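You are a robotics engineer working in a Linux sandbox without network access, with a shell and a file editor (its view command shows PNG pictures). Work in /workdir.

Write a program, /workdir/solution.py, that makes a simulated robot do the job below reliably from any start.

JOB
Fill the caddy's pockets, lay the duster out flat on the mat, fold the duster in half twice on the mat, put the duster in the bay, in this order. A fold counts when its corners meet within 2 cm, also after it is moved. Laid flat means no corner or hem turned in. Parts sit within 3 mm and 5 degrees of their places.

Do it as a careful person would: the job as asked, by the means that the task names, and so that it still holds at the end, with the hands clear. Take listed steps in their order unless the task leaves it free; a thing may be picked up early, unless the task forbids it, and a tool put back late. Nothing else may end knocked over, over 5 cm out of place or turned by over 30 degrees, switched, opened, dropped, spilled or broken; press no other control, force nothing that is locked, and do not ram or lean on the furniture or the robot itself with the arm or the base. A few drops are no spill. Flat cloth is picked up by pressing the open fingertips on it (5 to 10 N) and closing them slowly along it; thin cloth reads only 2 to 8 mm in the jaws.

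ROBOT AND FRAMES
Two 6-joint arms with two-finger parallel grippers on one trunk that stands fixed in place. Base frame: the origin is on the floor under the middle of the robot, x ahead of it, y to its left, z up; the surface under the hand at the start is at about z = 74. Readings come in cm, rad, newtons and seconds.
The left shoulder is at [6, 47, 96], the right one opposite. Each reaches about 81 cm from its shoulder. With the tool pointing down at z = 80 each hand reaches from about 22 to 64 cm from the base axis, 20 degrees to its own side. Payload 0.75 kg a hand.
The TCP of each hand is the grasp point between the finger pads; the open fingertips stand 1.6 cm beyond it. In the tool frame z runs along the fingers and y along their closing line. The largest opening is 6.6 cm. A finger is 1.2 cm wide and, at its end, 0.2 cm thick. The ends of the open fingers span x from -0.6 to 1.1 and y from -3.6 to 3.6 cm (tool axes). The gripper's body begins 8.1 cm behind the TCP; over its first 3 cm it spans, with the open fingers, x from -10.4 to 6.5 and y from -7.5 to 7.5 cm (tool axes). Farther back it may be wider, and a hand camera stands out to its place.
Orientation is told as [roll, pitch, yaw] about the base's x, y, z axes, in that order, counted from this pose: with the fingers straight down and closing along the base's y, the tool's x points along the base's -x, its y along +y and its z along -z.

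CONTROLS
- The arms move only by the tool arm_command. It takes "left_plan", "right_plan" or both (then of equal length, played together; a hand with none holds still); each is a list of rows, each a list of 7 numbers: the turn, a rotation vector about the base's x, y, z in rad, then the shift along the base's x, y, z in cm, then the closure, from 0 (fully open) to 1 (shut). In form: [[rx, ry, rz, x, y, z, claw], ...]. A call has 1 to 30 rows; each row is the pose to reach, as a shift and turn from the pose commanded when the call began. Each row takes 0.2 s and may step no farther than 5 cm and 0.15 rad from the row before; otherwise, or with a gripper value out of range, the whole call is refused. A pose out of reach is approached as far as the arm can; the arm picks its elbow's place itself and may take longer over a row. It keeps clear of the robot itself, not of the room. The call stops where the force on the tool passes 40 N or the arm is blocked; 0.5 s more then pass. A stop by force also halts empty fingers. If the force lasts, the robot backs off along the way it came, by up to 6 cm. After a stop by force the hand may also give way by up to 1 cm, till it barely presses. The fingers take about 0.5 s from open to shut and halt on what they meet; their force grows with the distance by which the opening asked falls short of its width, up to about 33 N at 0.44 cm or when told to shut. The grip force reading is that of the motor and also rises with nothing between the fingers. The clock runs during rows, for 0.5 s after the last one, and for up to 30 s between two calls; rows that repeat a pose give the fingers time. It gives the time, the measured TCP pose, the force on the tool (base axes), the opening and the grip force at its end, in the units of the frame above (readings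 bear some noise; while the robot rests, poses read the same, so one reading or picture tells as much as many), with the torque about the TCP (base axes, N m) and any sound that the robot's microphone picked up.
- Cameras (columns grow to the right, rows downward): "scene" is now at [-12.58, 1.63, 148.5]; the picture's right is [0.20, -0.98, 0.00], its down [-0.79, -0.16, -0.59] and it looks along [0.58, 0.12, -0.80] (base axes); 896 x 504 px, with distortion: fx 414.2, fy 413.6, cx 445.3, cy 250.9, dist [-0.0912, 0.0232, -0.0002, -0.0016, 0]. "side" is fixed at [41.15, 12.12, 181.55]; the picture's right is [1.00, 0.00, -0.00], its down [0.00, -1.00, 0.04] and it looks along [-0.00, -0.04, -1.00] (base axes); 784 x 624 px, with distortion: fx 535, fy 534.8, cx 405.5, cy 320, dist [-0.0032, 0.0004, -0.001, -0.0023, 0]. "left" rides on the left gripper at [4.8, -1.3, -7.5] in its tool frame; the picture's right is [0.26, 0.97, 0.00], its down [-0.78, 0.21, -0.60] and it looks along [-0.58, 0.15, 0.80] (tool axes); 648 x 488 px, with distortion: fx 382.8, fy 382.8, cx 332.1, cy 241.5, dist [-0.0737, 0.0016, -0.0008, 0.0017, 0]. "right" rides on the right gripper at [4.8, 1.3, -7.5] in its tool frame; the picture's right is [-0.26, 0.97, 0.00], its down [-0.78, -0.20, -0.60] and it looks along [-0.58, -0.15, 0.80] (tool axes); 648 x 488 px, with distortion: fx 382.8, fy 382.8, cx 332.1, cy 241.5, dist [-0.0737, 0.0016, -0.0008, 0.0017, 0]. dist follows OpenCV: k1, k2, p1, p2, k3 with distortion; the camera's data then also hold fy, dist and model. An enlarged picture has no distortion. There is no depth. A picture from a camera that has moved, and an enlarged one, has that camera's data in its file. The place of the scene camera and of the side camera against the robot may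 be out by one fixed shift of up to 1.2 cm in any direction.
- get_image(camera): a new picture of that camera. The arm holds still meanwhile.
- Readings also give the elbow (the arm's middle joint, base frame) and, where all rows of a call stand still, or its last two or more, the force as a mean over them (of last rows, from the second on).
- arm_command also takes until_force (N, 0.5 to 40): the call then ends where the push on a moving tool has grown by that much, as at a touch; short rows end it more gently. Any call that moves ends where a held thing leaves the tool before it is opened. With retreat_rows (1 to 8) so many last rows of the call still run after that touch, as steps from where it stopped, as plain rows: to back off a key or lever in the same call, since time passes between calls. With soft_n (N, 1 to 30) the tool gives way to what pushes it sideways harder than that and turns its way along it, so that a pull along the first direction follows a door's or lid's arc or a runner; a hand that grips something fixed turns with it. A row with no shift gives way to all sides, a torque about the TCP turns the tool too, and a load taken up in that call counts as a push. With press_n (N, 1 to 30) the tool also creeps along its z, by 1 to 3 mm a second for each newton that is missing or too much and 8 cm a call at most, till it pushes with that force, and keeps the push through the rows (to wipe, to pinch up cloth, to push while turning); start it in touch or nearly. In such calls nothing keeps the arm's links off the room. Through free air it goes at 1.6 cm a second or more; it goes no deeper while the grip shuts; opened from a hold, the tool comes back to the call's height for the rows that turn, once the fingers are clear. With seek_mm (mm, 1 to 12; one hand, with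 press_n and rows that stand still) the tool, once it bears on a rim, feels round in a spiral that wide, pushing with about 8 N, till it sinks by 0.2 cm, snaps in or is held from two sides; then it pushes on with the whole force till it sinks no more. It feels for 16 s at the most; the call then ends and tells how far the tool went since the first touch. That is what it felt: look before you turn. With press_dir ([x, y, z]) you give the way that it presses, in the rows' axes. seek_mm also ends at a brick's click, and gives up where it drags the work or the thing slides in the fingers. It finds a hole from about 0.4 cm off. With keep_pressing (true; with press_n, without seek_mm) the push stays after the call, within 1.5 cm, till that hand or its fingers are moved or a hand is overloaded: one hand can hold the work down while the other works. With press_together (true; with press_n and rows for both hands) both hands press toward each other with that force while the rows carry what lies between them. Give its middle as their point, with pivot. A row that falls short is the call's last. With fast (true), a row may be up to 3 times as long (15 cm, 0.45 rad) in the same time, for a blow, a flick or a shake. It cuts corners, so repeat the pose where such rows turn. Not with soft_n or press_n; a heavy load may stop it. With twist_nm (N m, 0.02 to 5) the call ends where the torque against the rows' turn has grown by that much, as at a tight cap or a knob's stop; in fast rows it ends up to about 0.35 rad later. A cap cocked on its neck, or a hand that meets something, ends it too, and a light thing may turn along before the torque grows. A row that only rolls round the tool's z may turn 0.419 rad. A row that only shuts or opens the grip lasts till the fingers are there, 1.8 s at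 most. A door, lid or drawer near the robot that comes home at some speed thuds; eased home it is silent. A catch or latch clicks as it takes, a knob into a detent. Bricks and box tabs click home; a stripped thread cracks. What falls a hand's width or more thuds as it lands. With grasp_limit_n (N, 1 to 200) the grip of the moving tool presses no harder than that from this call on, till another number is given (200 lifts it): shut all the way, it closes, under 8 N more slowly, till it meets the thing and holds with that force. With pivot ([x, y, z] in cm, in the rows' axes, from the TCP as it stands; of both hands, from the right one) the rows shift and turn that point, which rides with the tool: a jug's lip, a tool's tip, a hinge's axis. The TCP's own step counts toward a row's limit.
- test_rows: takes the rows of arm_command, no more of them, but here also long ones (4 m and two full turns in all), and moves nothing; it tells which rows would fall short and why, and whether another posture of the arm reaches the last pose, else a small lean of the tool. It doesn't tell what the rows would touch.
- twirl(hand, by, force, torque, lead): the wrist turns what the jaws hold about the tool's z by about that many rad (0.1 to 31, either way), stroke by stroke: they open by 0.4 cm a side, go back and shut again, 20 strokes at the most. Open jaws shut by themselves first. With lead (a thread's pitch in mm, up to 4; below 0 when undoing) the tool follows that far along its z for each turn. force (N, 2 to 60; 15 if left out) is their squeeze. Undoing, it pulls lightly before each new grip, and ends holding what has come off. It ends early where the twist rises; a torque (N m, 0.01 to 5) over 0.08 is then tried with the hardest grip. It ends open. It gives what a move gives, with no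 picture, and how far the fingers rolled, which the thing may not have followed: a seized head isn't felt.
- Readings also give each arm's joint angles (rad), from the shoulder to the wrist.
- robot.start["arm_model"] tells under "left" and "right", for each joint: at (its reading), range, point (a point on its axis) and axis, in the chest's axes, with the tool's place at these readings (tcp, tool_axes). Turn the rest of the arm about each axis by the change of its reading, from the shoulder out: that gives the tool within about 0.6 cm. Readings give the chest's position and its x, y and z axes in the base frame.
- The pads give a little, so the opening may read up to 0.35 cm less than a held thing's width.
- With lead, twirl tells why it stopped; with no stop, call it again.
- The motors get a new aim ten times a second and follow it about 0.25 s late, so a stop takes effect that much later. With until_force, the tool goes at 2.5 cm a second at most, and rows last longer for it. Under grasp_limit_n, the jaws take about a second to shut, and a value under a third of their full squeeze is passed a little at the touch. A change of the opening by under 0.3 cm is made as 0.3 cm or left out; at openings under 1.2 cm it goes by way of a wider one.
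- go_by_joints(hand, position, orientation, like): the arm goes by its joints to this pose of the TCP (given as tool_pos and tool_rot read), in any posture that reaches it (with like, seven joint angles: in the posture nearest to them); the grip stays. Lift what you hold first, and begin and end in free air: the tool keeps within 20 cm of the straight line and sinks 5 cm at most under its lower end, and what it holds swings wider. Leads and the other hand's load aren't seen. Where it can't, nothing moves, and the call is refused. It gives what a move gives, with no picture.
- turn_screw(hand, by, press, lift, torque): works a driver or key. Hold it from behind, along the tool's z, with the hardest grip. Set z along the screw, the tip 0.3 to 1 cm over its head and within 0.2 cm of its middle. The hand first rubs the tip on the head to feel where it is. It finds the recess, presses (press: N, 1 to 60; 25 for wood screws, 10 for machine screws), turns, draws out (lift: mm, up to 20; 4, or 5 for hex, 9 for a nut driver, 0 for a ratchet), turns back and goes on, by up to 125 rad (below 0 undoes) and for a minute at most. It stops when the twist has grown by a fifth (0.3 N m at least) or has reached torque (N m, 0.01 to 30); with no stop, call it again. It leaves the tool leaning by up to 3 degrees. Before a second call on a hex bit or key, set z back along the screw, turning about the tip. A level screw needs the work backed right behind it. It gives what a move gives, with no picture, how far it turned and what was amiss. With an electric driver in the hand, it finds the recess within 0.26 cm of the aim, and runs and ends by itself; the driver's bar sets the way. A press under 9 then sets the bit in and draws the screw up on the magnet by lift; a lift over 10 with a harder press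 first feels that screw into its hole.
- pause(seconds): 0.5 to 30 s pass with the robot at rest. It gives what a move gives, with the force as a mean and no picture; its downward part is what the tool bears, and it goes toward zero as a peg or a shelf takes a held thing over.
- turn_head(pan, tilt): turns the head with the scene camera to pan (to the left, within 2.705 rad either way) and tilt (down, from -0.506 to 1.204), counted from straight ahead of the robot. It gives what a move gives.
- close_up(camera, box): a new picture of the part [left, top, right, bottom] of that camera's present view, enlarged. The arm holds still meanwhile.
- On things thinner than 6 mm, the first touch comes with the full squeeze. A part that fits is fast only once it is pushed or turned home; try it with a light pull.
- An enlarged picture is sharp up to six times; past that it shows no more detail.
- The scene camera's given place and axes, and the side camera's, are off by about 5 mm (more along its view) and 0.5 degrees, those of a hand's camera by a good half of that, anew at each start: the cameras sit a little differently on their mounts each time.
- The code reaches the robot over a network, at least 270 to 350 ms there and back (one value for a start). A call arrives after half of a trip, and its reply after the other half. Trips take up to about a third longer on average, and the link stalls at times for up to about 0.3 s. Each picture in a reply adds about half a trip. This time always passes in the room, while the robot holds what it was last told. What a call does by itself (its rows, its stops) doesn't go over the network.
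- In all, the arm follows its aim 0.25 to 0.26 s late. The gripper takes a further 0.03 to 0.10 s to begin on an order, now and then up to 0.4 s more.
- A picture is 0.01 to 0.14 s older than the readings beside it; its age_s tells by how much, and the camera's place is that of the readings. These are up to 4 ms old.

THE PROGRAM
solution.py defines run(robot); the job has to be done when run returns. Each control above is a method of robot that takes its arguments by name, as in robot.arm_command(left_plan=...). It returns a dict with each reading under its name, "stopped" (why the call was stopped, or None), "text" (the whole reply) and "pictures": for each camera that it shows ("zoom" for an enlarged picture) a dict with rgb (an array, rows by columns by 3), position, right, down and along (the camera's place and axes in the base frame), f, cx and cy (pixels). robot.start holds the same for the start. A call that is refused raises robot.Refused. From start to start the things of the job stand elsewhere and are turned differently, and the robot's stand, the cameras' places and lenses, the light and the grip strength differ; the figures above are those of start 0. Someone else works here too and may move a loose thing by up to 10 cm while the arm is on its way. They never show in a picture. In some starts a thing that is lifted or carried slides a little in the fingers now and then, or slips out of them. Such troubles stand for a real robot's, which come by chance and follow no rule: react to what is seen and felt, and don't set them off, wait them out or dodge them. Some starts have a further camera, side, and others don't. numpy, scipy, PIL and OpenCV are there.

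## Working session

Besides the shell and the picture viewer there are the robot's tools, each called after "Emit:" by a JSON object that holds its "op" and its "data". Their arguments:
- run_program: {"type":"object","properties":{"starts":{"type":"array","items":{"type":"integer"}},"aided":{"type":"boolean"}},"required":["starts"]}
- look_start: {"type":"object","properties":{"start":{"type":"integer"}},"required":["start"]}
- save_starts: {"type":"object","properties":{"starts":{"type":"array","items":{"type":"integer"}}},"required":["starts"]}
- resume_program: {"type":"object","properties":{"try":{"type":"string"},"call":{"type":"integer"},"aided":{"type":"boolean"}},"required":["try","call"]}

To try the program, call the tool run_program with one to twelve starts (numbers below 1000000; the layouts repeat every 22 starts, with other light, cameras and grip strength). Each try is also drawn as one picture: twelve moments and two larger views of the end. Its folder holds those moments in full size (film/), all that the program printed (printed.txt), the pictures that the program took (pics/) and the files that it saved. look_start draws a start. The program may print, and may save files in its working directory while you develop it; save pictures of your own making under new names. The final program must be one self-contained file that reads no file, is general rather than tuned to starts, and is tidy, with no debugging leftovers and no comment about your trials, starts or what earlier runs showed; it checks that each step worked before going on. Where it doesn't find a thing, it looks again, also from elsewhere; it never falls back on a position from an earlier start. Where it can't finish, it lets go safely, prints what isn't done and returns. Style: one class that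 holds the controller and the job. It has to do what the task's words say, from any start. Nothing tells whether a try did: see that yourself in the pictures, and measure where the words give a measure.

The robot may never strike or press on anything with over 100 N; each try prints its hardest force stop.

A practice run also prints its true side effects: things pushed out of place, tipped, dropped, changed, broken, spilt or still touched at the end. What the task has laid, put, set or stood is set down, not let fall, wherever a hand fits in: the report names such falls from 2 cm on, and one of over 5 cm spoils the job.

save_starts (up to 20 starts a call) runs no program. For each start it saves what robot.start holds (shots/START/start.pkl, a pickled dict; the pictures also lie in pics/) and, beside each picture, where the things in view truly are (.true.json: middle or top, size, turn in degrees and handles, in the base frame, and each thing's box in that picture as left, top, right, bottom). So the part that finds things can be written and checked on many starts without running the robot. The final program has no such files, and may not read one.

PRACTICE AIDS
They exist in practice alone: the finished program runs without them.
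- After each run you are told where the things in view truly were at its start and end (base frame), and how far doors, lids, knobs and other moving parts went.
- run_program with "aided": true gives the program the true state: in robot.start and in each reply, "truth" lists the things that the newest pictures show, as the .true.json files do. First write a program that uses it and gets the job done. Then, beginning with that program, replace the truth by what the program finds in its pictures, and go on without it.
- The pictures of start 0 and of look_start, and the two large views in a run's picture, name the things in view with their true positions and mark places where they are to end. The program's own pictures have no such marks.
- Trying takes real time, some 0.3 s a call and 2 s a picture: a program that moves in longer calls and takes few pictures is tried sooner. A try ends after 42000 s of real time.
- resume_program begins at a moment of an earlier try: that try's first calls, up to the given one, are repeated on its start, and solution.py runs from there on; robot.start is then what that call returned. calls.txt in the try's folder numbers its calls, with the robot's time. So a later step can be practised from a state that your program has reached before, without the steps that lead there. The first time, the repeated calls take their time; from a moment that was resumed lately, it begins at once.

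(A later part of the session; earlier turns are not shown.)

```bash
cd /workdir; for r in 048 049 050; do for d in runs/${r}_start*; do grep -H -E "FOLD1|FOLD2|REDO|STOW|ERR (fold1|fold2|redo|moved|hang2|held2|scooped|held3)" $d/log.txt | sed -E 's#runs/0(..)_start([0-9]+)/log.txt:\[([0-9]+)[^]]*\]#\1/\2@\3#' ; done; done | grep -B2 -E "hang2|held2|fold2|redo|moved|held3" | grep -v "^--" | cut -c1-150 | head -150
```

```text
48/10@130 ERR fold1 [-0.5  0.2  0. ] [-0.5  0.  -0.2] top 1.9
48/10@130 FOLD2 c l
48/10@148 ERR hang2 max 3.7 top 20.0 | top [-2.5  2.6  0.6] | in-top [-1.9  2.1 -1.2] | in-bot [-1.1  1.6 -1.2]
48/10@155 ERR held2 max 2.2 top 5.0 | top [-1.6  0.8  0.5] | in-top [-0.9  2.   0. ] | in-bot [-0.7  1.4  0. ]
48/10@158 ERR fold2 max 2.1 top 2.6 | top [-1.5  0.5  0.4] | in-top [-1.   1.8 -0.1] | in-bot [-0.7  1.4 -0.1]
48/11@237 ERR fold1 [-2.38 -2.32 -0.6 ] [-1.8  -0.51  0.  ] top 2.1
48/11@237 FOLD2 a h
48/11@255 ERR hang2 max 3.2 top 19.1 | top [0.28 2.   0.2 ] | in-top [-1.    0.49 -1.8 ] | in-bot [-0.1  0.1 -2.3]
48/11@261 ERR held2 max 3.6 top 5.4 | top [0.09 1.3  0.8 ] | in-top [-1.13  3.39 -0.2 ] | in-bot [-0.42  2.8   0.  ]
48/11@264 ERR fold2 max 3.6 top 3.8 | top [0.09 1.3  0.8 ] | in-top [-1.13  3.39 -0.2 ] | in-bot [-0.32  2.8   0.  ]
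48/13@134 ERR fold1 [-0.5 -0.2 -0.1] [-1.4  -0.41 -0.4 ] top 2.0
48/13@134 FOLD2 b h
48/13@152 ERR hang2 max 4.7 top 21.1 | top [0.77 4.61 0.8 ] | in-top [ 0.38  3.7  -0.3 ] | in-bot [ 0.28  2.7  -0.4 ]
48/13@158 ERR held2 max 1.6 top 5.6 | top [0.09 1.   0.3 ] | in-top [-0.31  1.5   0.3 ] | in-bot [-0.71  1.    0.1 ]
48/13@161 ERR fold2 max 1.6 top 2.1 | top [0.09 1.   0.3 ] | in-top [-0.31  1.5   0.3 ] | in-bot [-0.71  1.    0.1 ]
48/14@117 ERR fold1 [-0.9 -0.4 -0.2] [-1.2 -0.1  0. ] top 1.9
48/14@117 FOLD2 c h
48/14@136 ERR hang2 max 2.9 top 20.2 | top [-0.   2.   0.9] | in-top [-0.3  1.1  0. ] | in-bot [ 0.1  1.  -1.8]
48/14@143 ERR held2 max 3.2 top 4.7 | top [-0.   3.2  0.4] | in-top [-0.2  2.8  0.2] | in-bot [0.7 2.5 0.2]
48/14@146 ERR fold2 max 3.0 top 2.8 | top [-0.   3.   0.4] | in-top [-0.3  2.6  0.2] | in-bot [0.6 2.4 0.2]
48/14@228 ERR fold1 [-1.1  1.2  0. ] [-0.8  1.3 -0.1] top 2.1
48/14@228 FOLD2 a l
48/14@246 ERR hang2 max 19.4 top 18.9 | top [2.6 2.9 2. ] | in-top [ 5.9  1.1 -4.1] | in-bot [ -5.79 -13.6   -3.9 ]
48/14@252 ERR held2 max 21.9 top 5.3 | top [-0.1 -0.   0.6] | in-top [-0.21  7.9   0.  ] | in-bot [ -6.59 -13.01   0.  ]
48/14@255 ERR fold2 max 22.0 top 5.3 | top [-0.2 -1.1  0.4] | in-top [-0.31  8.7   0.  ] | in-bot [ -6.59 -12.41   0.  ]
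48/15@140 ERR fold1 [-3.81  0.76  0.  ] [-1.13  2.59 -0.3 ] top 2.7
48/15@140 FOLD2 c h
48/15@159 ERR hang2 max 6.5 top 19.1 | top [-2.95  4.37 -1.8 ] | in-top [-4.05  4.26 -2.8 ] | in-bot [-0.52  1.99  0.2 ]
48/15@166 ERR held2 max 6.3 top 5.3 | top [-3.45  4.36 -0.1 ] | in-top [-3.85  4.96 -0.1 ] | in-bot [-1.3  -0.01  1.3 ]
48/15@169 ERR fold2 max 6.3 top 2.8 | top [-3.45  4.16 -0.2 ] | in-top [-3.95  4.86 -0.3 ] | in-bot [-1.3  -0.01  1.1 ]
48/16@87 ERR fold1 [-0.19 -0.3  -0.2 ] [-0.99 -0.32  0.  ] top 1.9
48/16@87 FOLD2 a l
48/16@107 ERR hang2 max 12.6 top 20.5 | top [-7.1  10.27 -2.  ] | in-top [-5.44  7.4  -3.  ] | in-bot [-1.42  1.07 -1.7 ]
48/16@113 ERR held2 max 4.3 top 3.8 | top [-3.05  2.84  1.2 ] | in-top [-3.62  0.83  0.3 ] | in-bot [-1.82  1.27  0.1 ]
48/16@116 ERR fold2 max 4.4 top 2.5 | top [-3.15  2.74  1.3 ] | in-top [-3.62  0.83  0.3 ] | in-bot [-1.82  1.27  0.2 ]
48/16@212 ERR fold1 [ 1.32 -1.27 -0.4 ] [-1.87 -1.54  0.1 ] top 2.6
48/16@212 FOLD2 b h
48/16@230 ERR hang2 max 5.7 top 20.1 | top [-4.26  3.32 -1.7 ] | in-top [-1.25  2.58 -2.1 ] | in-bot [ 0.48  1.01 -1.9 ]
48/16@236 ERR held2 max 2.6 top 5.6 | top [1.06 2.22 0.7 ] | in-top [0.55 2.51 0.  ] | in-bot [0.57 1.71 0.  ]
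48/16@240 ERR fold2 max 2.5 top 3.8 | top [1.16 2.12 0.4 ] | in-top [0.65 2.41 0.  ] | in-bot [0.57 1.71 0.  ]
48/6@196 ERR fold1 [-1.7  0.2 -0.1] [-0.8 -0.2 -0.8] top 1.9
48/6@196 FOLD2 c l
48/6@214 ERR hang2 max 2.7 top 19.9 | top [1.4 1.7 0.4] | in-top [-0.91  2.5  -0.5 ] | in-bot [0.4 0.4 0.2]
48/6@221 ERR held2 max 3.2 top 6.0 | top [1.4 1.1 0.2] | in-top [-1.71  1.9   0.  ] | in-bot [0.2 0.4 0.2]
48/6@224 ERR fold2 max 3.1 top 2.4 | top [1.2 1.1 0.2] | in-top [-1.81  1.9   0.  ] | in-bot [0.1 0.3 0.2]
48/6@335 ERR fold1 [-0.3  0.8 -0.2] [-0.7 -0.3 -0.1] top 1.8
48/6@335 FOLD2 a h
48/6@354 ERR hang2 max 2.6 top 18.4 | top [0.7 1.6 0.6] | in-top [-1.2  1.  -1. ] | in-bot [-0.8  0.5 -0.5]
48/6@360 ERR held2 max 2.5 top 4.5 | top [0.5 1.  0.4] | in-top [-0.91  2.3   0.5 ] | in-bot [-0.6  1.2  0.1]
48/6@363 ERR fold2 max 2.5 top 2.5 | top [0.4 0.8 0.5] | in-top [-0.91  2.3   0.6 ] | in-bot [-0.7  1.2  0.1]
48/8@112 ERR fold1 [-0.91  0.79  0.  ] [-0.71  0.69 -0.2 ] top 2.0
48/8@112 FOLD2 a h
48/8@130 ERR hang2 max 19.2 top 17.6 | top [-1.91  0.68 -0.2 ] | in-top [-1.04  2.99 -2.7 ] | in-bot [  1.19 -16.09  -2.6 ]
48/8@136 ERR held2 max 20.4 top 5.9 | top [-0.31  0.9  -0.4 ] | in-top [-3.61  8.76 -3.  ] | in-bot [  0.83 -11.19  -3.  ]
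48/8@139 ERR fold2 max 20.2 top 4.3 | top [-0.21  0.8  -0.5 ] | in-top [-4.1   8.15 -2.5 ] | in-bot [  0.44 -11.5   -2.5 ]
48/9@155 ERR fold1 [-0.6 -0.2  0. ] [-1.3 -0.2 -0.6] top 1.9
48/9@155 FOLD2 b l
48/9@175 ERR hang2 max 7.2 top 23.0 | top [3.02 6.19 0.6 ] | in-top [ 0.61  3.1  -0.7 ] | in-bot [-2.    1.41 -1.2 ]
48/9@181 ERR held2 max 2.1 top 6.1 | top [-0.69  2.    0.2 ] | in-top [-0.99  1.7   0.1 ] | in-bot [-0.1  1.   0.1]
48/9@185 ERR fold2 max 2.1 top 2.6 | top [-0.79  1.9   0.2 ] | in-top [-1.09  1.7   0.1 ] | in-bot [-0.2  1.   0. ]
48/9@272 ERR fold1 [-0.4 -0.5 -0.1] [-0.8 -0.7  0. ] top 1.9
48/9@272 FOLD2 c h
48/9@291 ERR hang2 max 8.9 top 21.0 | top [2.03 8.69 0.5 ] | in-top [ 0.93  8.5  -0.6 ] | in-bot [ 1.3  0.9 -0.1]
48/9@298 ERR held2 max 3.1 top 3.9 | top [-0.69  3.    0.3 ] | in-top [-0.49  2.8   0.  ] | in-bot [-0.09  2.3   0.  ]
48/9@302 ERR fold2 max 3.0 top 2.3 | top [-0.69  2.9   0.3 ] | in-top [-0.49  2.8   0.  ] | in-bot [-0.09  2.2   0.  ]
49/10@374 ERR fold1 [-0.3  1.7 -1.3] [-0.1  0.8 -0.5] top 1.9
49/10@374 FOLD2 (5.5, 11) 3 0.7 x
49/10@393 ERR hang2 max 26.5 top 20.2 | top [-1.2  6.7 -0.6] | in-top [ 2.2  9.3 -7.1] | in-bot [-12.61 -12.59  -5.9 ]
49/10@401 ERR fold2 max 26.6 top 4.2 | top [0.2 2.5 2.2] | in-top [ 0.01 15.7  -0.2 ] | in-bot [-17.9   -3.89   1.5 ]
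49/13@232 ERR fold1 [-1.01  1.49 -1.2 ] [-1.01  0.99 -0.8 ] top 1.9
49/13@232 FOLD2 (4.5, 8, 11.5) 0 0 x
49/13@254 ERR hang2 max 24.7 top 19.7 | top [-1.3  -0.71 -1.1 ] | in-top [-0.93  3.79 -7.4 ] | in-bot [ -8.17 -19.86  -7.6 ]
49/13@262 ERR fold2 max 21.4 top 6.1 | top [-2.11  1.29  0.  ] | in-top [-4.51 16.27  0.1 ] | in-bot [-14.38  -2.7    0.  ]
49/15@132 ERR fold1 [-0.7   0.19  0.  ] [-1.29 -0.51 -0.4 ] top 2.0
49/15@132 FOLD2 (5.5, 11) 3 0 x
49/15@152 ERR hang2 max 2.5 top 20.3 | top [0.19 1.   0.5 ] | in-top [ 0.09  1.   -0.2 ] | in-bot [-1.7   0.28 -1.  ]
49/15@161 ERR fold2 max 3.2 top 2.7 | top [-0.22  2.2   0.2 ] | in-top [-0.33  2.5   0.  ] | in-bot [-1.83  2.58  0.  ]
49/15@161 REDO 4.0 0 y
49/15@169 ERR hang2 max 3.3 top 18.2 | top [-0.23  3.    0.5 ] | in-top [-0.23  3.2  -0.7 ] | in-bot [-1.42  1.68 -1.2 ]
49/15@177 ERR redo max 3.4 top 2.5 | top [-0.93  2.49  0.3 ] | in-top [-0.63  3.09  0.1 ] | in-bot [-1.53  3.08  0.1 ]
49/15@177 REDO 2.0 0.7 y
49/15@185 ERR hang2 max 4.2 top 18.5 | top [0.36 3.5  1.8 ] | in-top [0.76 4.01 0.8 ] | in-bot [ 0.08  1.7  -0.2 ]
49/15@193 ERR redo max 1.8 top 2.1 | top [ 0.41 -0.5   0.6 ] | in-top [0.8  0.41 0.8 ] | in-bot [-0.31  1.    0.  ]
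49/6@80 ERR fold1 [-1.   1.1 -0.4] [-0.3  0.7 -0.1] top 2.0
49/6@80 FOLD2 (5.5, 11) 3 0 x
49/6@99 ERR hang2 max 6.0 top 21.2 | top [1.79 4.4  3.6 ] | in-top [2.1  0.71 0.8 ] | in-bot [0.2 0.8 0.2]
49/6@107 ERR fold2 max 3.5 top 2.2 | top [ 2.2  -0.99  0.7 ] | in-top [2.2  0.91 0.1 ] | in-bot [-0.8  0.8  0.1]
49/6@107 REDO 4.0 0.7 x
49/6@115 ERR hang2 max 3.9 top 19.7 | top [1.8 1.1 3.3] | in-top [ 0.9 -0.2  0.3] | in-bot [0.3 0.6 0. ]
49/6@124 ERR redo max 5.1 top 2.7 | top [ 4.9  -0.39  0.5 ] | in-top [4.9  1.51 0.  ] | in-bot [ 1.4 -0.4  0. ]
49/6@124 REDO 4.0 0 x
49/6@132 ERR hang2 max 11.8 top 19.7 | top [ 1.3 -1.8  3.1] | in-top [ 0.93 -9.4  -5.9 ] | in-bot [-0.88 -9.1  -4.7 ]
49/6@141 ERR redo max 8.0 top 3.1 | top [-0.9 -1.3  0.3] | in-top [-7.21  2.68  0.  ] | in-bot [-7.9   1.48  0.  ]
49/6@318 ERR fold1 [-1.2 -0.5 -0.8] [-0.9 -1.   0. ] top 2.1
49/6@318 FOLD2 (4.5, 8, 11.5) 2.5 0 y
49/6@342 ERR hang2 max 29.4 top 19.0 | top [ 2.89  4.91 -0.3 ] | in-top [ 1.77 10.7  -7.5 ] | in-bot [ -9.76 -16.33  -7.7 ]
49/6@351 ERR fold2 max 26.3 top 3.8 | top [1.19 4.   0.7 ] | in-top [ 1.65 19.8   0.  ] | in-bot [-10.19  -3.63   0.  ]
49/7@136 ERR fold1 [-1.6   0.21  0.6 ] [-1.1  -0.09 -0.1 ] top 2.0
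49/7@136 FOLD2 (4.5, 8, 11.5) 0 0 x
49/7@158 ERR hang2 max 16.7 top 20.3 | top [-4.29  1.23  0.6 ] | in-top [-3.27 -9.08 -6.8 ] | in-bot [ -1.9  -13.49  -7.  ]
49/7@166 ERR fold2 max 9.6 top 5.8 | top [-0.91 -1.89 -0.2 ] | in-top [-8.47  3.96 -0.4 ] | in-bot [-7.01 -1.65 -0.5 ]
50/12@158 ERR fold1 [-1.31  0.89  0.1 ] [-0.8  -0.41 -0.2 ] top 1.9
50/12@165 FOLD2 S 0 (0.8, 1.1)
50/12@189 ERR held2 0.00 max 19.0 top 3.9 | in-bot [ 4.06 -9.17  0.  ] | in-top [ 10.1  -16.03   0.  ] | top [ 6.72 -2.76  0.  ]
50/12@193 ERR fold2 max 19.1 top 3.2 | in-bot [ 5.06 -8.57  0.  ] | in-top [ 11.7  -15.12   0.  ] | top [ 7.12 -2.75  0.  ]
50/13@129 ERR fold1 [-0.11  1.1  -0.1 ] [-0.09 -0.8  -0.5 ] top 1.7
50/13@136 FOLD2 S 0 (0.8, 1.1)
50/13@160 ERR held2 0.00 max 10.6 top 4.1 | in-bot [1.9  0.31 0.  ] | in-top [10.18  2.87  0.1 ] | top [9.98 2.47 0.5 ]
50/13@164 ERR fold2 max 10.6 top 2.7 | in-bot [1.9  0.41 0.  ] | in-top [10.18  2.97  0.1 ] | top [9.98 2.57 0.5 ]
50/13@218 ERR fold1 [ 0.3  0.2 -1.3] [-0.5 -0.1 -0.1] top 1.5
50/13@225 FOLD2 T 5 (1.1, 0.8)
50/13@260 ERR held2 1.10 max 5.6 top 12.5 | in-bot [0.7 0.6 0. ] | in-top [-1.24  5.49  0.  ] | top [-1.13  5.19  1.6 ]
50/13@271 ERR held2 0.80 max 3.4 top 12.3 | in-bot [-0.4  0.7 -0.8] | in-top [-2.19 -2.11 -1.5 ] | top [-2.4  -0.22 -0.1 ]
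50/13@276 ERR fold2 max 5.3 top 1.9 | in-bot [0.7 0.4 0.4] | in-top [-1.33  4.69  0.5 ] | top [-2.23  4.49  1.7 ]
50/14@74 ERR fold1 [-0.9  0.5 -0.2] [-0.8  0.3 -0.2] top 1.9
50/14@81 FOLD2 T 5 (1.1, 0.8)
50/14@109 ERR held2 1.10 max 2.2 top 12.0 | in-bot [ 0.9 -0.1  0. ] | in-top [ 1.2 -1.   0.4] | top [ 1.9 -0.9  0.6]
50/14@120 ERR held2 0.80 max 7.4 top 12.9 | in-bot [-0.1 -4.6 -1. ] | in-top [-0.8 -5.2 -1.3] | top [-1.79 -7.1  -0.7 ]
50/16@205 ERR fold1 [-1.29 -0.52 -0.1 ] [-1.09 -0.52  0.6 ] top 2.0
50/16@212 FOLD2 T 8 (0, 1.1)
50/16@238 ERR held2 0.00 max 6.5 top 9.1 | in-bot [ 1.26 -3.28  0.  ] | in-top [4.05 2.48 0.9 ] | top [ 4.64 -1.81  0.  ]
50/16@247 ERR held2 1.10 max 5.0 top 12.1 | in-bot [0.48 1.11 0.8 ] | in-top [ 1.42 -0.77 -3.7 ] | top [ 1.81 -0.47 -1.9 ]
50/16@250 ERR fold2 max 7.4 top 2.6 | in-bot [0.3  0.21 0.3 ] | in-top [ 0.76  7.32 -0.2 ] | top [1.46 7.13 0.  ]
50/6@232 ERR fold1 [ 0.  -0.9 -0.1] [-0.6 -0.9 -1.2] top 1.8
50/6@239 FOLD2 T 8 (1.1, 0.8)
50/6@269 ERR held2 1.10 max 5.1 top 11.6 | in-bot [ 4.6  -0.19  0.  ] | in-top [4.8  1.81 0.  ] | top [3.19 3.01 0.8 ]
50/6@280 ERR held2 0.80 max 9.3 top 9.9 | in-bot [8.09 2.02 0.  ] | in-top [8.79 2.92 0.1 ] | top [7.49 4.22 1.4 ]
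50/6@285 ERR fold2 max 9.1 top 4.1 | in-bot [7.9  1.72 0.  ] | in-top [8.69 2.62 0.1 ] | top [7.69 3.72 1.1 ]
50/8@159 ERR fold1 [-2.08 -1.93 -0.3 ] [ 0.62 -1.59 -2.3 ] top 2.5
50/8@166 FOLD2 P 5 (0, 1.1)
50/8@193 ERR held2 0.00 max 4.1 top 5.8 | in-bot [ 0.81 -0.59  0.3 ] | in-top [ 4.01 -0.95  0.1 ] | top [ 1.21 -1.19  2.7 ]
50/8@202 ERR held2 1.10 max 4.6 top 13.0 | in-bot [ 0.92 -1.29  1.  ] | in-top [ 2.72 -1.67  1.  ] | top [ 1.54 -3.08  3.  ]
50/8@207 ERR fold2 max 4.0 top 2.9 | in-bot [ 0.4 -0.4  0.6] | in-top [ 2.51 -0.97  0.3 ] | top [-0.48 -2.01  2.8 ]
50/9@156 ERR fold1 [-0.8 -0.6  0. ] [-0.5 -0.3 -0.6] top 1.9
50/9@163 FOLD2 T 5 (0.8, 1.1)
50/9@192 ERR held2 0.80 max 4.2 top 11.3 | in-bot [ 2.59 -3.31  0.  ] | in-top [ 2.59 -2.41  0.1 ] | top [ 2.49 -3.21  0.7 ]
50/9@201 ERR held2 1.10 max 3.2 top 12.7 | in-bot [ 1.8  -0.01  0.5 ] | in-top [1.8  0.19 0.9 ] | top [2.4  0.19 2.1 ]
50/9@204 ERR fold2 max 2.4 top 2.4 | in-bot [ 1.1 -1.3  0. ] | in-top [ 1.6  -1.11  0.  ] | top [ 2.   -1.31  0.1 ]
50/9@204 STOW arc (0, 0.8)
50/9@211 ERR scooped max 2.0 top 4.2 | in-bot [ 1.53 -0.41  0.  ] | in-top [2.   0.02 0.  ] | top [ 2.02 -0.28  0.1 ]
50/9@215 ERR held3 0.00 max 1.9 top 4.1 | in-bot [ 1.4 -0.5  0. ] | in-top [ 1.9  -0.21  0.  ] | top [ 1.7  -0.41  0.3 ]
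50/9@218 ERR held3 0.80 max 1.8 top 4.7 | in-bot [ 1.4 -0.5  0. ] | in-top [ 1.8  -0.31  0.  ] | top [ 1.4 -0.7  0.3]
50/9@222 ERR moved max 1.8 top 2.3 | in-bot [ 1.4 -0.5  0. ] | in-top [ 1.8  -0.31  0.  ] | top [ 1.3 -0.6  0.3]
50/9@272 ERR fold1 [-0.39  2.6   0.7 ] [-0.7 -1.   0. ] top 2.2
50/9@279 FOLD2 T 8 (1.1, 0.8)
50/9@313 ERR held2 1.10 max 10.2 top 14.7 | in-bot [-4.49  4.22  0.  ] | in-top [4.03 9.39 0.2 ] | top [5.02 6.58 0.  ]
50/9@317 ERR fold2 max 10.2 top 4.7 | in-bot [-3.69  3.81  0.  ] | in-top [4.63 9.08 0.2 ] | top [5.62 6.28 0.  ]
```

```bash
cd /workdir; cat src/a_geom.py | sed -n 1,260p
```

```text
"""Fill the service caddy, then lay the duster flat, fold it twice and stow it in the bay.

Lengths are in cm and angles in rad. All places are told in a table frame: the base frame as the
scene camera sees it once that camera has been levelled on the cutting mat. Each arm is calibrated
into the same frame from its hand camera's pictures of the mat.
"""
from collections import Counter
from functools import lru_cache, partial
from itertools import chain, permutations, product
from operator import attrgetter, itemgetter
from types import SimpleNamespace as Bag

import cv2
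import numpy as np
from scipy import ndimage
from scipy.optimize import least_squares
from scipy.spatial.distance import cdist
from scipy.spatial.transform import Rotation

LEFT, RIGHT = "left", "right"
SIDE = {LEFT: 1.0, RIGHT: -1.0}
UP = np.array([0.0, 0.0, 1.0])
TABLE = 74.0
DOWNWARD = np.diag([-1.0, 1.0, -1.0])
FULL_GAP = 6.59
TIP = np.array([0.3, 0.0, 1.65])
HAND_CAMERA = np.array([4.8, 0.0, -7.5])
ROW_TIME = 0.2
MAT_HALF, MAT_CELL = 18.5, 37.0 / 8.5


# ---------------------------------------------------------------- geometry

def turn(vector):
    return cv2.Rodrigues(np.asarray(vector, float))[0]


def turn_of(matrix):
    return Rotation.from_matrix(matrix).as_rotvec()


def about_y(angle):
    c, s = np.cos(angle), np.sin(angle)
    return np.array([[c, 0, s], [0, 1, 0], [-s, 0, c]])


def about_z(angle):
    c, s = np.cos(angle), np.sin(angle)
    return np.array([[c, -s, 0], [s, c, 0], [0, 0, 1]])


def wrap(angle, period=2 * np.pi):
    return (angle + period / 2) % period - period / 2


def norm(vectors):
    return np.linalg.norm(vectors, axis=-1)


def unit(vectors):
    vectors = np.asarray(vectors, float)
    return vectors / np.maximum(norm(vectors), 1e-9)[..., None]


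def heading(vector):
    return float(np.arctan2(vector[1], vector[0]))


def toward(angle):
    return np.array([np.cos(angle), np.sin(angle)])


def across(vectors):
    """The plane vectors turned a quarter to the left."""
    vectors = np.asarray(vectors, float)
    return np.stack([-vectors[..., 1], vectors[..., 0]], -1)


def at_height(points, height):
    """The plane points raised to this height over the table."""
    points = np.asarray(points, float)[..., :2]
    return np.concatenate([points, np.broadcast_to(TABLE + height, points.shape[:-1])[..., None]], -1)


def square(centre, half, yaw=0.0):
    """Corners of a rectangle, counter-clockwise from the one at +x, +y."""
    return np.asarray(centre)[:2] + (np.array([[1, 1], [-1, 1], [-1, -1], [1, -1]]) * half) @ about_z(yaw)[:2, :2].T


def tool_axes(yaw, lean=0.0):
    """A tool that faces yaw, closes level and across it, and leans its fingers forward."""
    return about_z(yaw) @ about_y(np.pi - lean)


# ---------------------------------------------------------------- kinematics

def arm_shape(model, chest, side):
    """Link lengths of an arm, with room for the errors that the calibration finds."""
    point, tcp = np.array(model["point"]), np.array(model["tcp"])
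    upper = point[3] - point[1]
    slope = np.arctan2(upper[:2] @ toward(-side * model["at"][0]), upper[2])
    return Bag(side=side, shoulder=point[1] + chest, upper=norm(upper), crank=slope - model["at"][1],
               fore=norm(point[5] - point[3]), hand=norm(tcp - point[5]),
               limits=np.delete(np.array(model["range"]), 2, 0), errors=np.zeros(15))


def forward(arm, q):
    swing, elbow = about_z(-arm.side * q[0]), q[1] + q[2]
    axes = swing @ about_y(elbow) @ about_z(-arm.side * q[3]) @ about_y(q[4]) @ about_z(-arm.side * q[5])
    wrist = (arm.upper * about_y(q[1] + arm.crank) + arm.fore * about_y(elbow))[:, 2]
    return arm.shoulder + swing @ wrist + arm.hand * axes[:, 2], axes


def inverse(arm, place, axes, spare=1e-3):
    """Joint angles with the elbow up and the wrist bent down; a stretched arm if out of reach."""
    wrist = place - arm.hand * axes[:, 2] - arm.shoulder
    span = min(norm(wrist), arm.upper + arm.fore - spare)
    slope = np.arctan2(norm(wrist[:2]), wrist[2])
    up = np.arccos(np.clip((arm.upper ** 2 + span ** 2 - arm.fore ** 2) / (2 * arm.upper * span), -1, 1))
    down = np.arccos(np.clip((arm.fore ** 2 + span ** 2 - arm.upper ** 2) / (2 * arm.fore * span), -1, 1))
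    rest = (about_z(heading(wrist)) @ about_y(slope + down)).T @ axes
    return np.array([-arm.side * heading(wrist), slope - up - arm.crank, up + down + arm.crank,
                     -arm.side * np.arctan2(rest[1, 2], rest[0, 2]), np.arccos(np.clip(rest[2, 2], -1, 1)),
                     -arm.side * np.arctan2(rest[2, 1], -rest[2, 0])])


def true_pose(arm, place, axes, errors=None):
    """Where the tool really is when the motors read this pose."""
    errors = arm.errors if errors is None else errors
    place, axes = forward(arm, inverse(arm, place, axes) + errors[:6])
    return place + errors[6:9], axes


def motor_pose(arm, place, axes):
    """What the motors must read for the tool to be really at this pose, or as near as the arm reaches."""
    q = inverse(arm, place - arm.errors[6:9], axes, 0.9) - arm.errors[:6]
    return forward(arm, np.clip(q, arm.limits[:, 0] + 0.03, arm.limits[:, 1] - 0.03))


def reaches(arm, place, axes, spare=1.2, twist=1.9):
    """Whether the arm takes this pose clear of its limits and of a straight wrist."""
    place = place - arm.errors[6:9]
    if norm(place - arm.hand * axes[:, 2] - arm.shoulder) > arm.upper + arm.fore - spare:
        return False
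    q = inverse(arm, place, axes) - arm.errors[:6]
    inside = np.all(q > arm.limits[:, 0] + 0.12) and np.all(q < arm.limits[:, 1] - [0.12, 0.06, 0.12, 0.12, 0.12, 0.12])
    return bool(inside and q[4] > 0.25 and abs(q[3]) < twist)


def rows_between(arms, starts, ends, stride, twist, least):
    """Even steps from one (place, axes, gap) of each hand to another, none longer than given.

    The tools go straight, and turn the way that their joints can follow.
    """
    angles = {hand: [inverse(arms[hand], *pose[:2]) for pose in (starts[hand], ends[hand])] for hand in starts}

    def between(hand, part):
        (place, _, gap), (q, end_q) = starts[hand], angles[hand]
        return (place + part * (ends[hand][0] - place), forward(arms[hand], q + part * (end_q - q))[1],
                gap + part * (ends[hand][2] - gap))

    count = least
    for hand in starts:
        axes = [between(hand, part)[1] for part in np.linspace(0, 1, 7)]
        swing = 6 * max(norm(turn_of(after @ before.T)) for before, after in zip(axes, axes[1:]))
        count = max(count, norm(ends[hand][0] - starts[hand][0]) / stride, swing / twist)
    count = int(np.ceil(count - 1e-6))
    return [{hand: between(hand, part) for hand in starts} for part in np.arange(1, count + 1) / count]


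def run_up(arm, place, axes):
    """Waypoints down to a pose that leave each joint running one fixed way, so that its friction repeats."""
    q = inverse(arm, place, axes)
    rise = inverse(arm, place + 1.5 * UP, axes) - q
    return [forward(arm, q + np.where(rise > -1e-3, 1, -1) * np.maximum(np.abs(rise), 0.022)), (), (place, axes)]


@lru_cache(None)
def hull_of(gap):
    """Points on the gripper's outside in the tool frame; the first eight are the finger ends."""
    points = []
    for z in (1.65, 0.8, *np.arange(0.0, -7.1, -1.0)):
        half, thick = min(0.6 + 0.27 * (1.7 - z), 2.4), min(0.25 + 0.52 * (1.7 - z), 4.0)
        points += [[0.3 + x, side * (gap / 2 + y), z] for x in np.linspace(-half, half, 2 if z > 0 else 4)
                   for side in (-1, 1) for y in np.linspace(0, thick, 2 if z > -2 else 3)]
    blocks = [((-2, -0.5, 1, 2.5), np.linspace(-7.5, 7.5, 11), (-8, -11)),
              ((3.7, 5.1, 6.5), np.linspace(-2.7, 2.7, 5), (-5.6, -7.1, -8.6)),
              (np.linspace(-12, -3.5, 7), np.linspace(-3, 3, 5), (-8, -11.5, -15)),
              ((-4, 0, 4), (-4, 0, 4), (-15, -20, -23))]
    return np.array(points + [[x, y, z] for xs, ys, zs in blocks for x in xs for y in ys for z in zs], float)


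def body(place, axes, gap):
    return place + hull_of(gap) @ axes.T


def tip_offset(axes):
    """From the TCP to the point midway between the fingertips' lowest edges."""
    return axes @ (TIP + [0.6 * np.clip(-axes[2, 0] / 0.2, -1, 1), 0, 0])


def tip_pose(spot, axes):
    return spot - tip_offset(axes), axes


# ---------------------------------------------------------------- cameras

def view_of(picture):
    u, _, vt = np.linalg.svd(np.stack([picture["right"], picture["down"], picture["along"]], 1))
    return Bag(rgb=picture["rgb"], axes=u @ vt, place=np.array(picture["position"], float),
               focal=np.array([picture["f"], picture.get("fy", picture["f"])], float),
               centre=np.array([picture["cx"], picture["cy"]], float),
               dist=np.array(picture.get("dist", np.zeros(5)), float), maps={})


def posed(view, place, axes):
    return Bag(**{**vars(view), "place": place, "axes": axes})


def nudged(view, change, pivot):
    """The view turned by change[:3] about the pivot, then shifted by change[3:]."""
    rotation = turn(change[:3])
    return posed(view, pivot + rotation @ (view.place - pivot) + change[3:], rotation @ view.axes)


def project(view, points):
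    local = (np.asarray(points, float) - view.place) @ view.axes
    x, y = np.moveaxis(local[..., :2] / np.maximum(local[..., 2:], 1e-3), -1, 0)
    k1, k2, p1, p2, k3 = view.dist
    r2 = np.minimum(x * x + y * y, 2.5)
    gain = 1 + r2 * (k1 + r2 * (k2 + r2 * k3))
    bent = [x * gain + 2 * p1 * x * y + p2 * (r2 + 2 * x * x), y * gain + p1 * (r2 + 2 * y * y) + 2 * p2 * x * y]
    return np.stack(bent, -1) * view.focal + view.centre


def rays(view, pixels):
    plain = (np.asarray(pixels, float) - view.centre) / view.focal
    if view.dist.any() and plain.size:
        plain = cv2.undistortPoints(plain.reshape(-1, 1, 2), np.eye(3), view.dist).reshape(plain.shape)
    return np.concatenate([plain, np.ones(plain.shape[:-1] + (1,))], -1) @ view.axes.T


def on_level(view, pixels, height=0.0):
    """Where the pixels' rays meet the level plane at this height over the table."""
    ray = rays(view, pixels)
    return view.place + ray * ((TABLE + height - view.place[2]) / np.minimum(ray[..., 2], -0.02))[..., None]


def in_picture(view, pixels, margin=3):
    size = np.array(view.rgb.shape[1::-1])
    return np.all((pixels > margin) & (pixels < size - 1 - margin), -1)


def sample(image, pixels, outside=np.nan):
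    flat = np.asarray(pixels, np.float32).reshape(-1, 2)
    grid = np.concatenate([flat, np.zeros((1000 - len(flat) % 1000, 2), np.float32)]).reshape(-1, 1000, 2)
    values = cv2.remap(image.astype(np.float32, copy=False), grid, None, cv2.INTER_LINEAR,
                       borderMode=cv2.BORDER_CONSTANT, borderValue=(outside,) * 4)
    return values.reshape((-1,) + image.shape[2:])[:len(flat)].reshape(np.shape(pixels)[:-1] + image.shape[2:])
```

```bash
cd /workdir; sed -n 1,90p runs/050_start14/calls.txt | cut -c1-140; grep -E "LOOK|SPREAD|TRAIL|MISSED|FOLD|FLIP|EAR" runs/050_start14/log.txt | cut -c1-170 | head -30
```

```text
1 3.6 s arm_command
2 5.2 s turn_head
3 5.5 s close_up
4 9.9 s arm_command
5 11.4 s arm_command
6 12.7 s arm_command
7 17.6 s arm_command
8 19.1 s arm_command
9 23.7 s arm_command
10 26.5 s arm_command
11 29.1 s arm_command
12 30.4 s arm_command
13 32.0 s arm_command
14 33.9 s arm_command
15 37.7 s arm_command
16 38.1 s close_up
17 44.6 s arm_command
18 46.0 s arm_command
19 47.9 s arm_command
20 67.2 s arm_command
21 69.0 s arm_command
22 73.2 s arm_command
23 74.6 s arm_command
24 75.8 s arm_command
25 78.3 s arm_command
26 80.9 s arm_command
27 83.0 s arm_command
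28 84.3 s arm_command
29 85.8 s arm_command
30 87.7 s arm_command
31 92.6 s arm_command
32 93.0 s close_up
33 98.3 s arm_command
34 99.8 s arm_command
35 101.1 s arm_command
36 104.5 s arm_command
37 106.1 s arm_command
38 109.8 s arm_command
39 111.1 s arm_command
40 112.4 s arm_command
41 114.7 s arm_command
42 117.2 s arm_command
43 119.7 s arm_command
44 121.1 s arm_command
45 122.8 s arm_command
46 124.7 s arm_command
47 126.2 s arm_command
48 130.8 s arm_command
49 132.1 s pause
50 132.5 s close_up
51 137.3 s arm_command
52 138.8 s arm_command
53 140.2 s arm_command
54 145.3 s arm_command
55 146.9 s arm_command
56 149.5 s arm_command
57 152.7 s arm_command
58 154.4 s arm_command
59 156.1 s arm_command
60 158.2 s arm_command
61 159.5 s arm_command
62 160.9 s arm_command
63 161.5 s close_up
64 163.8 s arm_command
65 167.0 s arm_command
66 168.8 s arm_command
67 170.5 s arm_command
68 173.9 s arm_command
69 175.2 s arm_command
70 175.6 s close_up
71 177.8 s arm_command
72 179.2 s pause
73 185.4 s arm_command
74 185.8 s close_up
75 190.7 s arm_command
76 192.1 s arm_command
77 193.4 s arm_command
78 196.1 s arm_command
79 196.5 s close_up
80 201.2 s arm_command
81 201.6 s close_up
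82 204.7 s arm_command
83 210.1 s arm_command
84 211.5 s arm_command
85 212.8 s arm_command
86 219.1 s arm_command
87 220.6 s arm_command
88 222.2 s arm_command
89 222.7 s get_image
90 223.2 s close_up
[3|p1|t5|r15] LOOK 0.21 at [ 5.11 20.57] [ 7.79 25.16] -10 [3.34 1.21 2.01 2.81] 2.12 true 0.2 top 4.8 [9.2, 12.9, 10.3, 16.1, 21.4, 7.2]
[3|p1|t5|r15] TRAIL left
[16|p2|t38|r254] LOOK 0.36 at [-3.36  6.93] [13.33 25.86] -11 [5.26 4.71 1.22 1.5 ] 4.31 true 0.36 top 3.9 [4.6, 21.1, 11.3, 14.8, 21.2, 17.0]
[21|p2|t69|r498] SPREAD -1.0 False 0
[32|p3|t93|r698] LOOK 0.57 at [-1.53  2.94] [16.52 29.11] 8 [0.9  1.37 2.19 0.13] 2.13 true 0.59 top 3.5 [11.3, 20.1, 20.0, 29.5, 24.8, 32.2]
[37|p3|t106|r763] SPREAD 1.0 True M
[50|p4|t132|r956] LOOK 1.00 at [ 2.3  -2.31] [29.24 29.33] -3 [0.62 0.42 0.4  0.27] 0.51 true 0.98 top 0.7 [29.3, 29.1, 29.1, 28.9, 41.6, 40.7]
[50|p4|t132|r956] FOLD1 (0, 1.1)
[74|p7|t185|r1317] LOOK 0.49 at [0.99 2.96] [14.07 29.7 ] 0 [0.62 0.47 0.2  0.14] 0.42 true 0.48 top 1.9 [0.9, 29.2, 1.0, 29.0, 29.5, 28.7]
[81|p9|t201|r1378] LOOK 0.52 at [-0.6   3.28] [14.91 29.92] -0 [0.54 0.94 0.13 0.04] 0.71 true 0.53 top 1.6 [0.7, 29.5, 1.0, 29.4, 29.9, 29.0]
[81|p9|t201|r1378] FOLD2 T 5 (1.1, 0.8)
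```

```bash
cd /workdir; cat dev/st2.py dev/ps.py dev/crep.py dev/states.py; python3 dev/crep.py 050
```

```text
import sys; sys.path.insert(0,'/workdir/dev')
from states import *
num=sys.argv[1]; cols=int(sys.argv[2]); n=1680//cols; ims=[]
for k in sys.argv[3:]:
    k,_,sel=k.partition(':'); E=[e for e in loadlog(f'{num}_start{k}') if e['tag']=='duster']
    if sel: a,b=map(int,sel.split('-')); E=[e for e in E if a<=e['n']<=b]
    t=[tile(e,n,n/46,k) for e in E]; ims+=t
    if not sel: ims+=[np.zeros((n,n,3),np.uint8)]*(-len(ims)%cols)
ims+=[np.zeros((n,n,3),np.uint8)]*(-len(ims)%cols)
cv2.imwrite('/workdir/v/s.png',np.vstack([np.hstack(ims[i:i+cols]) for i in range(0,len(ims),cols)]))
"sheet of raw pictures: ps.py NNN cols start:a-b[:cams] ..."
import sys; sys.path.insert(0,'/workdir/dev')
from dbg import *
num=sys.argv[1]; cols=int(sys.argv[2]); w=1680//cols; h=w*3//4; ims=[]
for k in sys.argv[3:]:
    k,sel,*cams=k.split(':'); a,b=map(int,sel.split('-'))
    for e in loadlog(f'{num}_start{k}'):
        if a<=e['n']<=b and (not cams or e['cam'][0] in cams[0] or e['tag'] in cams[0].split(',')):
            im=cv2.imread(e['file']); f=min(w/im.shape[1],h/im.shape[0]); im=cv2.resize(im,None,fx=f,fy=f,interpolation=cv2.INTER_AREA)[:h,:w]
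            t=np.zeros((h,w,3),np.uint8); t[:im.shape[0],:im.shape[1]]=im
            for c,th in(((0,0,0),3),((255,255,255),1)): cv2.putText(t,f"{k} n{e['n']} {e['cam'][0]} {e['tag']}",(3,14),0,.5,c,th)
            ims.append(t)
ims+=[np.zeros((h,w,3),np.uint8)]*(-len(ims)%cols)
cv2.imwrite('/workdir/v/s.png',np.vstack([np.hstack(ims[i:i+cols]) for i in range(0,len(ims),cols)]))
import sys,glob,re
for r in sorted(glob.glob(f'/workdir/runs/{sys.argv[1]}*'),key=lambda r:int(r.split('start')[1])):
    L=open(r+'/log.txt').read().split('\n'); out=[]
    for l in L:
        h,_,t=l.partition('] '); t=t.strip(); n=h[1:].split('|')[0]
        if t.startswith('LOOK'): out.append(f"{n}:{t.split()[1][-3:] if t.split()[1][0]=='0' else '1.0'}")
        elif t.startswith('TRAIL'): out.append('T'+t.split()[1][0])
        elif t.startswith('SPREAD'): w=t.split(); out.append(('+' if float(w[1])>0 else '-')+('M' if w[2]=='True' else 'r')+(w[3] if len(w)>3 else ''))
        elif t.startswith(('FOLD','SCOOP','TURNOUT')): out.append(t.split()[0])
        elif t.startswith(('STOWED','STOPPED','SHORT','DONE')): out.append('{'+t[:30]+'}'+(h.split('|')[3] if t.startswith('DONE') else ''))
        elif not l.startswith('[') and l: out.append('\n'+l[:160])
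    print(r.split('_')[-1],' '.join(out))
import sys,glob; sys.path.insert(0,'/workdir/dev')
from dbg import *
def tile(e,n=250,s=4.6,label=''):
    v=getview(e); d=find_duster(v,square(e["mat"].centre,[25,62])); c=d.centre if d else e['mat'].centre; g=(np.arange(n)-n/2)/s
    P=np.stack(np.broadcast_arrays(c[0]-g[:,None],c[1]-g[None,:],74.2),-1)
    im=np.nan_to_num(sample(cv2.GaussianBlur(v.rgb,(0,0),1.),project(v,P))).astype(np.uint8)[:,:,::-1].copy()
    px=lambda q:(int(n/2-(q[1]-c[1])*s),int(n/2-(q[0]-c[0])*s))
    if 'duster' in e['truth']:
        for k,q in enumerate(totable(e,e['truth']['duster']['own_corners'])):
            p=px(on_level(v,project(v,np.array(q)),.2)); cv2.circle(im,p,2,(0,0,255),-1); cv2.putText(im,str(k),p,0,.4,(0,0,255),1)
    if d:
        for t in outline_tips(d,e.get('laid')): cv2.circle(im,px(t.spot),int(1+8*t.odds),(255,255,255),1)
    pl=e.get('plan',{})
    for h,col in((L,(255,0,0)),(R_,(255,0,255))):
        if h in pl: cv2.line(im,px(pl[h]+2.25*pl[h+'y']),px(pl[h]-2.25*pl[h+'y']),col,2)
    cv2.putText(im,f"{label} n{e['n']} {d.area/858 if d else 0:.2f}",(3,14),0,.45,(0,0,0),3); cv2.putText(im,f"{label} n{e['n']} {d.area/858 if d else 0:.2f}",(3,14),0,.45,(255,255,255),1)
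    return im
if __name__=='__main__':
    num=sys.argv[1] if sys.argv[1]!='last' else os.path.basename(sorted(glob.glob('/workdir/runs/*'))[-1])[:3]
    cols=int(sys.argv[2]); n=1680//cols; rows=[]; a=int(sys.argv[3]) if len(sys.argv)>3 else 0
    for run in sorted(glob.glob(f'/workdir/runs/{num}*')):
        run=os.path.basename(run); ims=[tile(e,n,n/50,run[9:]) for e in [e for e in loadlog(run) if e['tag']=='duster'][a:a+cols]]
        rows.append(np.hstack(ims+[np.zeros((n,n,3),np.uint8)]*(cols-len(ims))))
    cv2.imwrite('/workdir/v/s.png',np.vstack(rows))
start6 3:.27 Tl 16:.34 -r0 34:.55 45:.53 +r0 61:.90 -r0 76:.91 -r0 92:.94 101:.97 -r0 118:.96 134:1.0 143:1.0 -r0 160:.85 175:.88 +MM 194:1.0 208:1.0 FOLD1 232:.51 239:.51 FOLD2 {STOPPED stopped in row 11 (lef} {STOPPED stopped in row 5 (left} 285:.13 286:.13 Tl 316:.17 +r0 333:.38
start7 3:.25 Tl 27:.29 {STOPPED stopped in row 7 (left} +r0 46:.50 -r0 64:.92 -M0 81:.88 +MM 99:.89 -MK 115:.87 126:.85 135:.86 +r0 152:.79 {STOPPED stopped in row 9 (left} -r0 178:.87 +M0 196:.92 205:.86 -r0 221:.84 -r0 236:.87 +r0 253:.86 {STOPPED stopped in row 3 (left} 263:.85 -MM 280:.88
start8 3:.23 Tl 16:.32 +r0 34:.63 -MM 54:.94 -MK 73:.98 82:.98 +r0 99:1.0 108:1.0 +r0 123:.88 -r0 143:1.0 FOLD1 159:.51 166:.52 FOLD2 {STOPPED stopped in row 2 (left} {STOPPED stopped in row 2 (left} 207:.24 222:.26 +r0 239:.86 249:.85 -r0 266:.92 281:.95 +MK 299:.95 307:.95 -r0 322:.84
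start9 3:.30 Tl 17:.45 {STOPPED stopped in row 9 (righ} +r0 38:.75 -r0 53:.97 -MM 72:1.0 FOLD1 {STOPPED stopped in row 4 (righ} 90:.47 91:.47 101:.46 +r0 117:.91 126:.91 -r0 141:.99 FOLD1 156:.48 163:.49 FOLD2 {STOPPED stopped in row 16 (rig} {STOPPED stopped in row 3 (righ} 204:.26 222:.26 223:.26 {STOPPED stopped in row 10 (rig} +r0 241:.69 -r0 256:.97 FOLD1 272:.51 279:.51 FOLD2 {STOPPED stopped in row 4 (righ} 317:.27 318:.27
start10 3:.23 Tl 17:.33 {STOPPED stopped in row 9 (left} -r0 36:.39 +r0 53:.49 -r0 70:.49 +r0 {STOPPED stopped in row 13 (rig} 85:.29 -r0 106:.67 {STOPPED stopped in row 3 (righ} +r0 135:.82 -r0 153:.87 -r0 170:.91 +r0 188:.94 -r0 203:.91 -MK 220:.84 -r0 242:.79
start11 3:.26 Tl 16:.30 {STOPPED stopped in row 10 (rig} +r0 39:.45 -r0 57:.46 77:.45 -r0 105:.31 Tl 122:.29 {STOPPED stopped in row 9 (left} -r0 143:.67 154:.65 +r0 170:.93 -MK {STOPPED stopped in row 7 (righ} 188:.35 {STOPPED stopped in row 9 (righ} -r0 210:.61
start12 3:.27 Tl 17:.35 -r0 33:.41 +r0 54:.48 -r0 76:.46 -r0 95:.85 106:.94 +r0 124:.97 -MM 140:1.0 FOLD1 158:.48 165:.49 FOLD2 193:.35 194:.35 +r0 216:.52 -r0 236:.68 +r0 252:.98
start13 3:.24 Tl 17:.30 {STOPPED stopped in row 10 (lef} +r0 35:.39 {STOPPED stopped in row 9 (righ} -r0 63:.47 +r0 80:.94 94:.96 -r0 113:.99 FOLD1 129:.51 136:.51 FOLD2 164:.31 165:.31 {STOPPED stopped in row 10 (rig} +r0 185:.55 -M0 203:1.0 FOLD1 218:.53 225:.53 FOLD2 {STOPPED stopped in row 26 (rig} {STOPPED stopped in row 6 (righ} {STOPPED stopped in row 6 (righ} {STOPPED stopped in row 6 (left} 276:.10 277:.10 Tl 310:.10
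start14 3:.21 Tl 16:.36 -r0 32:.57 +MM 50:1.0 FOLD1 74:.49 81:.52 FOLD2 {STOPPED stopped in row 16 (lef} {STOPPED stopped in row 1 (left} {STOPPED stopped in row 27 (lef} {STOPPED stopped in row 6 (left} {STOPPED stopped in row 6 (left} {STOPPED stopped in row 6 (left} {STOPPED stopped in row 1 (left} 
Traceback (most recent call last): 
  File "/workdir/dev/dbg.py", line 80, in run 
    try: body(j) 
         ~~~~^^^ 
  File "/workdir/dev/x4.py", line 205, in main 
    config(j,start_no()); setup(j); j.cycle() 
                                    ~~~~~~~^^ 
  File "/workdir/dev/x4.py", line 194, in cycle 
    shape=s.see_shape(); s.err4('fold2',np.array([1,0])) 
  File "/workdir/dev/job.py", line 1714, in see_shape 
    duster = self.see_duster() 
  File "/workdir/dev/x3.py", line 18, in see_duster 
    d=super().see_duster(); q=fit_quad(d.outline); s.note('  quad',q.sides,q.blunt,'stray %.2f bow %.2f skew %.2f'%(q.stray,q.bow,q.skew)); return d 
  File "/workdir/dev/full.py", line 4, in see_duster 
    s.tag='x'; d=super().see_duster(); s.tag='x'; return d 
                 ~~~~~~~~~~~~~~~~~~^^ 
  File "/workdir/dev/cl3.py", line 23, in see_duster 
    r=fit_rectangle(d.outline); t=s.truth.get('duster'); x='' 
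                    ^^^^^^^^^ 
AttributeError: 'NoneType' object has no attribute 'outline'
start15 3:.24 Tl 16:.33 +r0 38:.71 47:.71 -r0 63:.94 -r0 80:.95 {STOPPED stopped in row 4 (righ} 102:.95 117:1.0 +r0 134:.93 143:.90 -r0 159:.98 179:.98 -r0 202:.82 +MM 220:.97 239:.94 253:.98 264:.95 -r0 279:.93 -r0 296:1.0
start16 3:.25 Tl 16:.32 +r0 37:.86 -MK 59:.81 70:.76 +r0 87:.98 101:1.0 115:1.0 -MK 133:.99 144:.98 -r0 162:.97 171:.97 +MK 189:.99 FOLD1 205:.48 212:.48 FOLD2 {STOPPED stopped in row 16 (lef} 250:.29 251:.29 +r0 274:.46 -r0 291:.84
start19 3:.26 Tl 17:.32 +r0 36:.85 45:.84 53:.85 -MK 68:.96 83:1.0 98:1.0 -MM {STOPPED stopped in row 4 (left} 115:.35 135:.34 Tr 148:.29 +r0 166:.60 -r0 183:.86 198:.90 207:.90 -r0 224:.87 239:.87 253:.87 -r0 271:.83 +r0 289:.83 -r0 308:.98
```

```bash
cd /workdir; grep -h STOPPED runs/050_start*/log.txt | sed -E 's/^\[[^]]*\] *//; s/row [0-9]+/row N/; s/[0-9]+(\.[0-9]+)?/#/g' | sort | uniq -c | sort -rn | head; python3 dev/st2.py 050 8 7:46-300 15:38-300
```

```text
     11 STOPPED stopped in row N (left hand): the arm was blocked (hand on the other arm); the commanded pose is now the measured one
     10 STOPPED stopped in row N (right hand): the held thing left the tool; the commanded pose is now the measured one
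      8 STOPPED stopped in row N (left hand): the held thing left the tool; the commanded pose is now the measured one
      4 STOPPED stopped in row N (right hand): the arm was blocked (hand on the other arm); the commanded pose is now the measured one
      2 STOPPED stopped in row N (right hand): the force on the tool passed its limit at # N (the readings are from after the stop); the commanded pose is now the measured one
      1 STOPPED stopped in row N (right hand): the force on the tool passed its limit at # N (the readings are from after the stop) (hand on the other arm); the commanded pose is now the measured one
      1 STOPPED stopped in row N (left hand): the arm was blocked (arm near the other arm); the commanded pose is now the measured one
```

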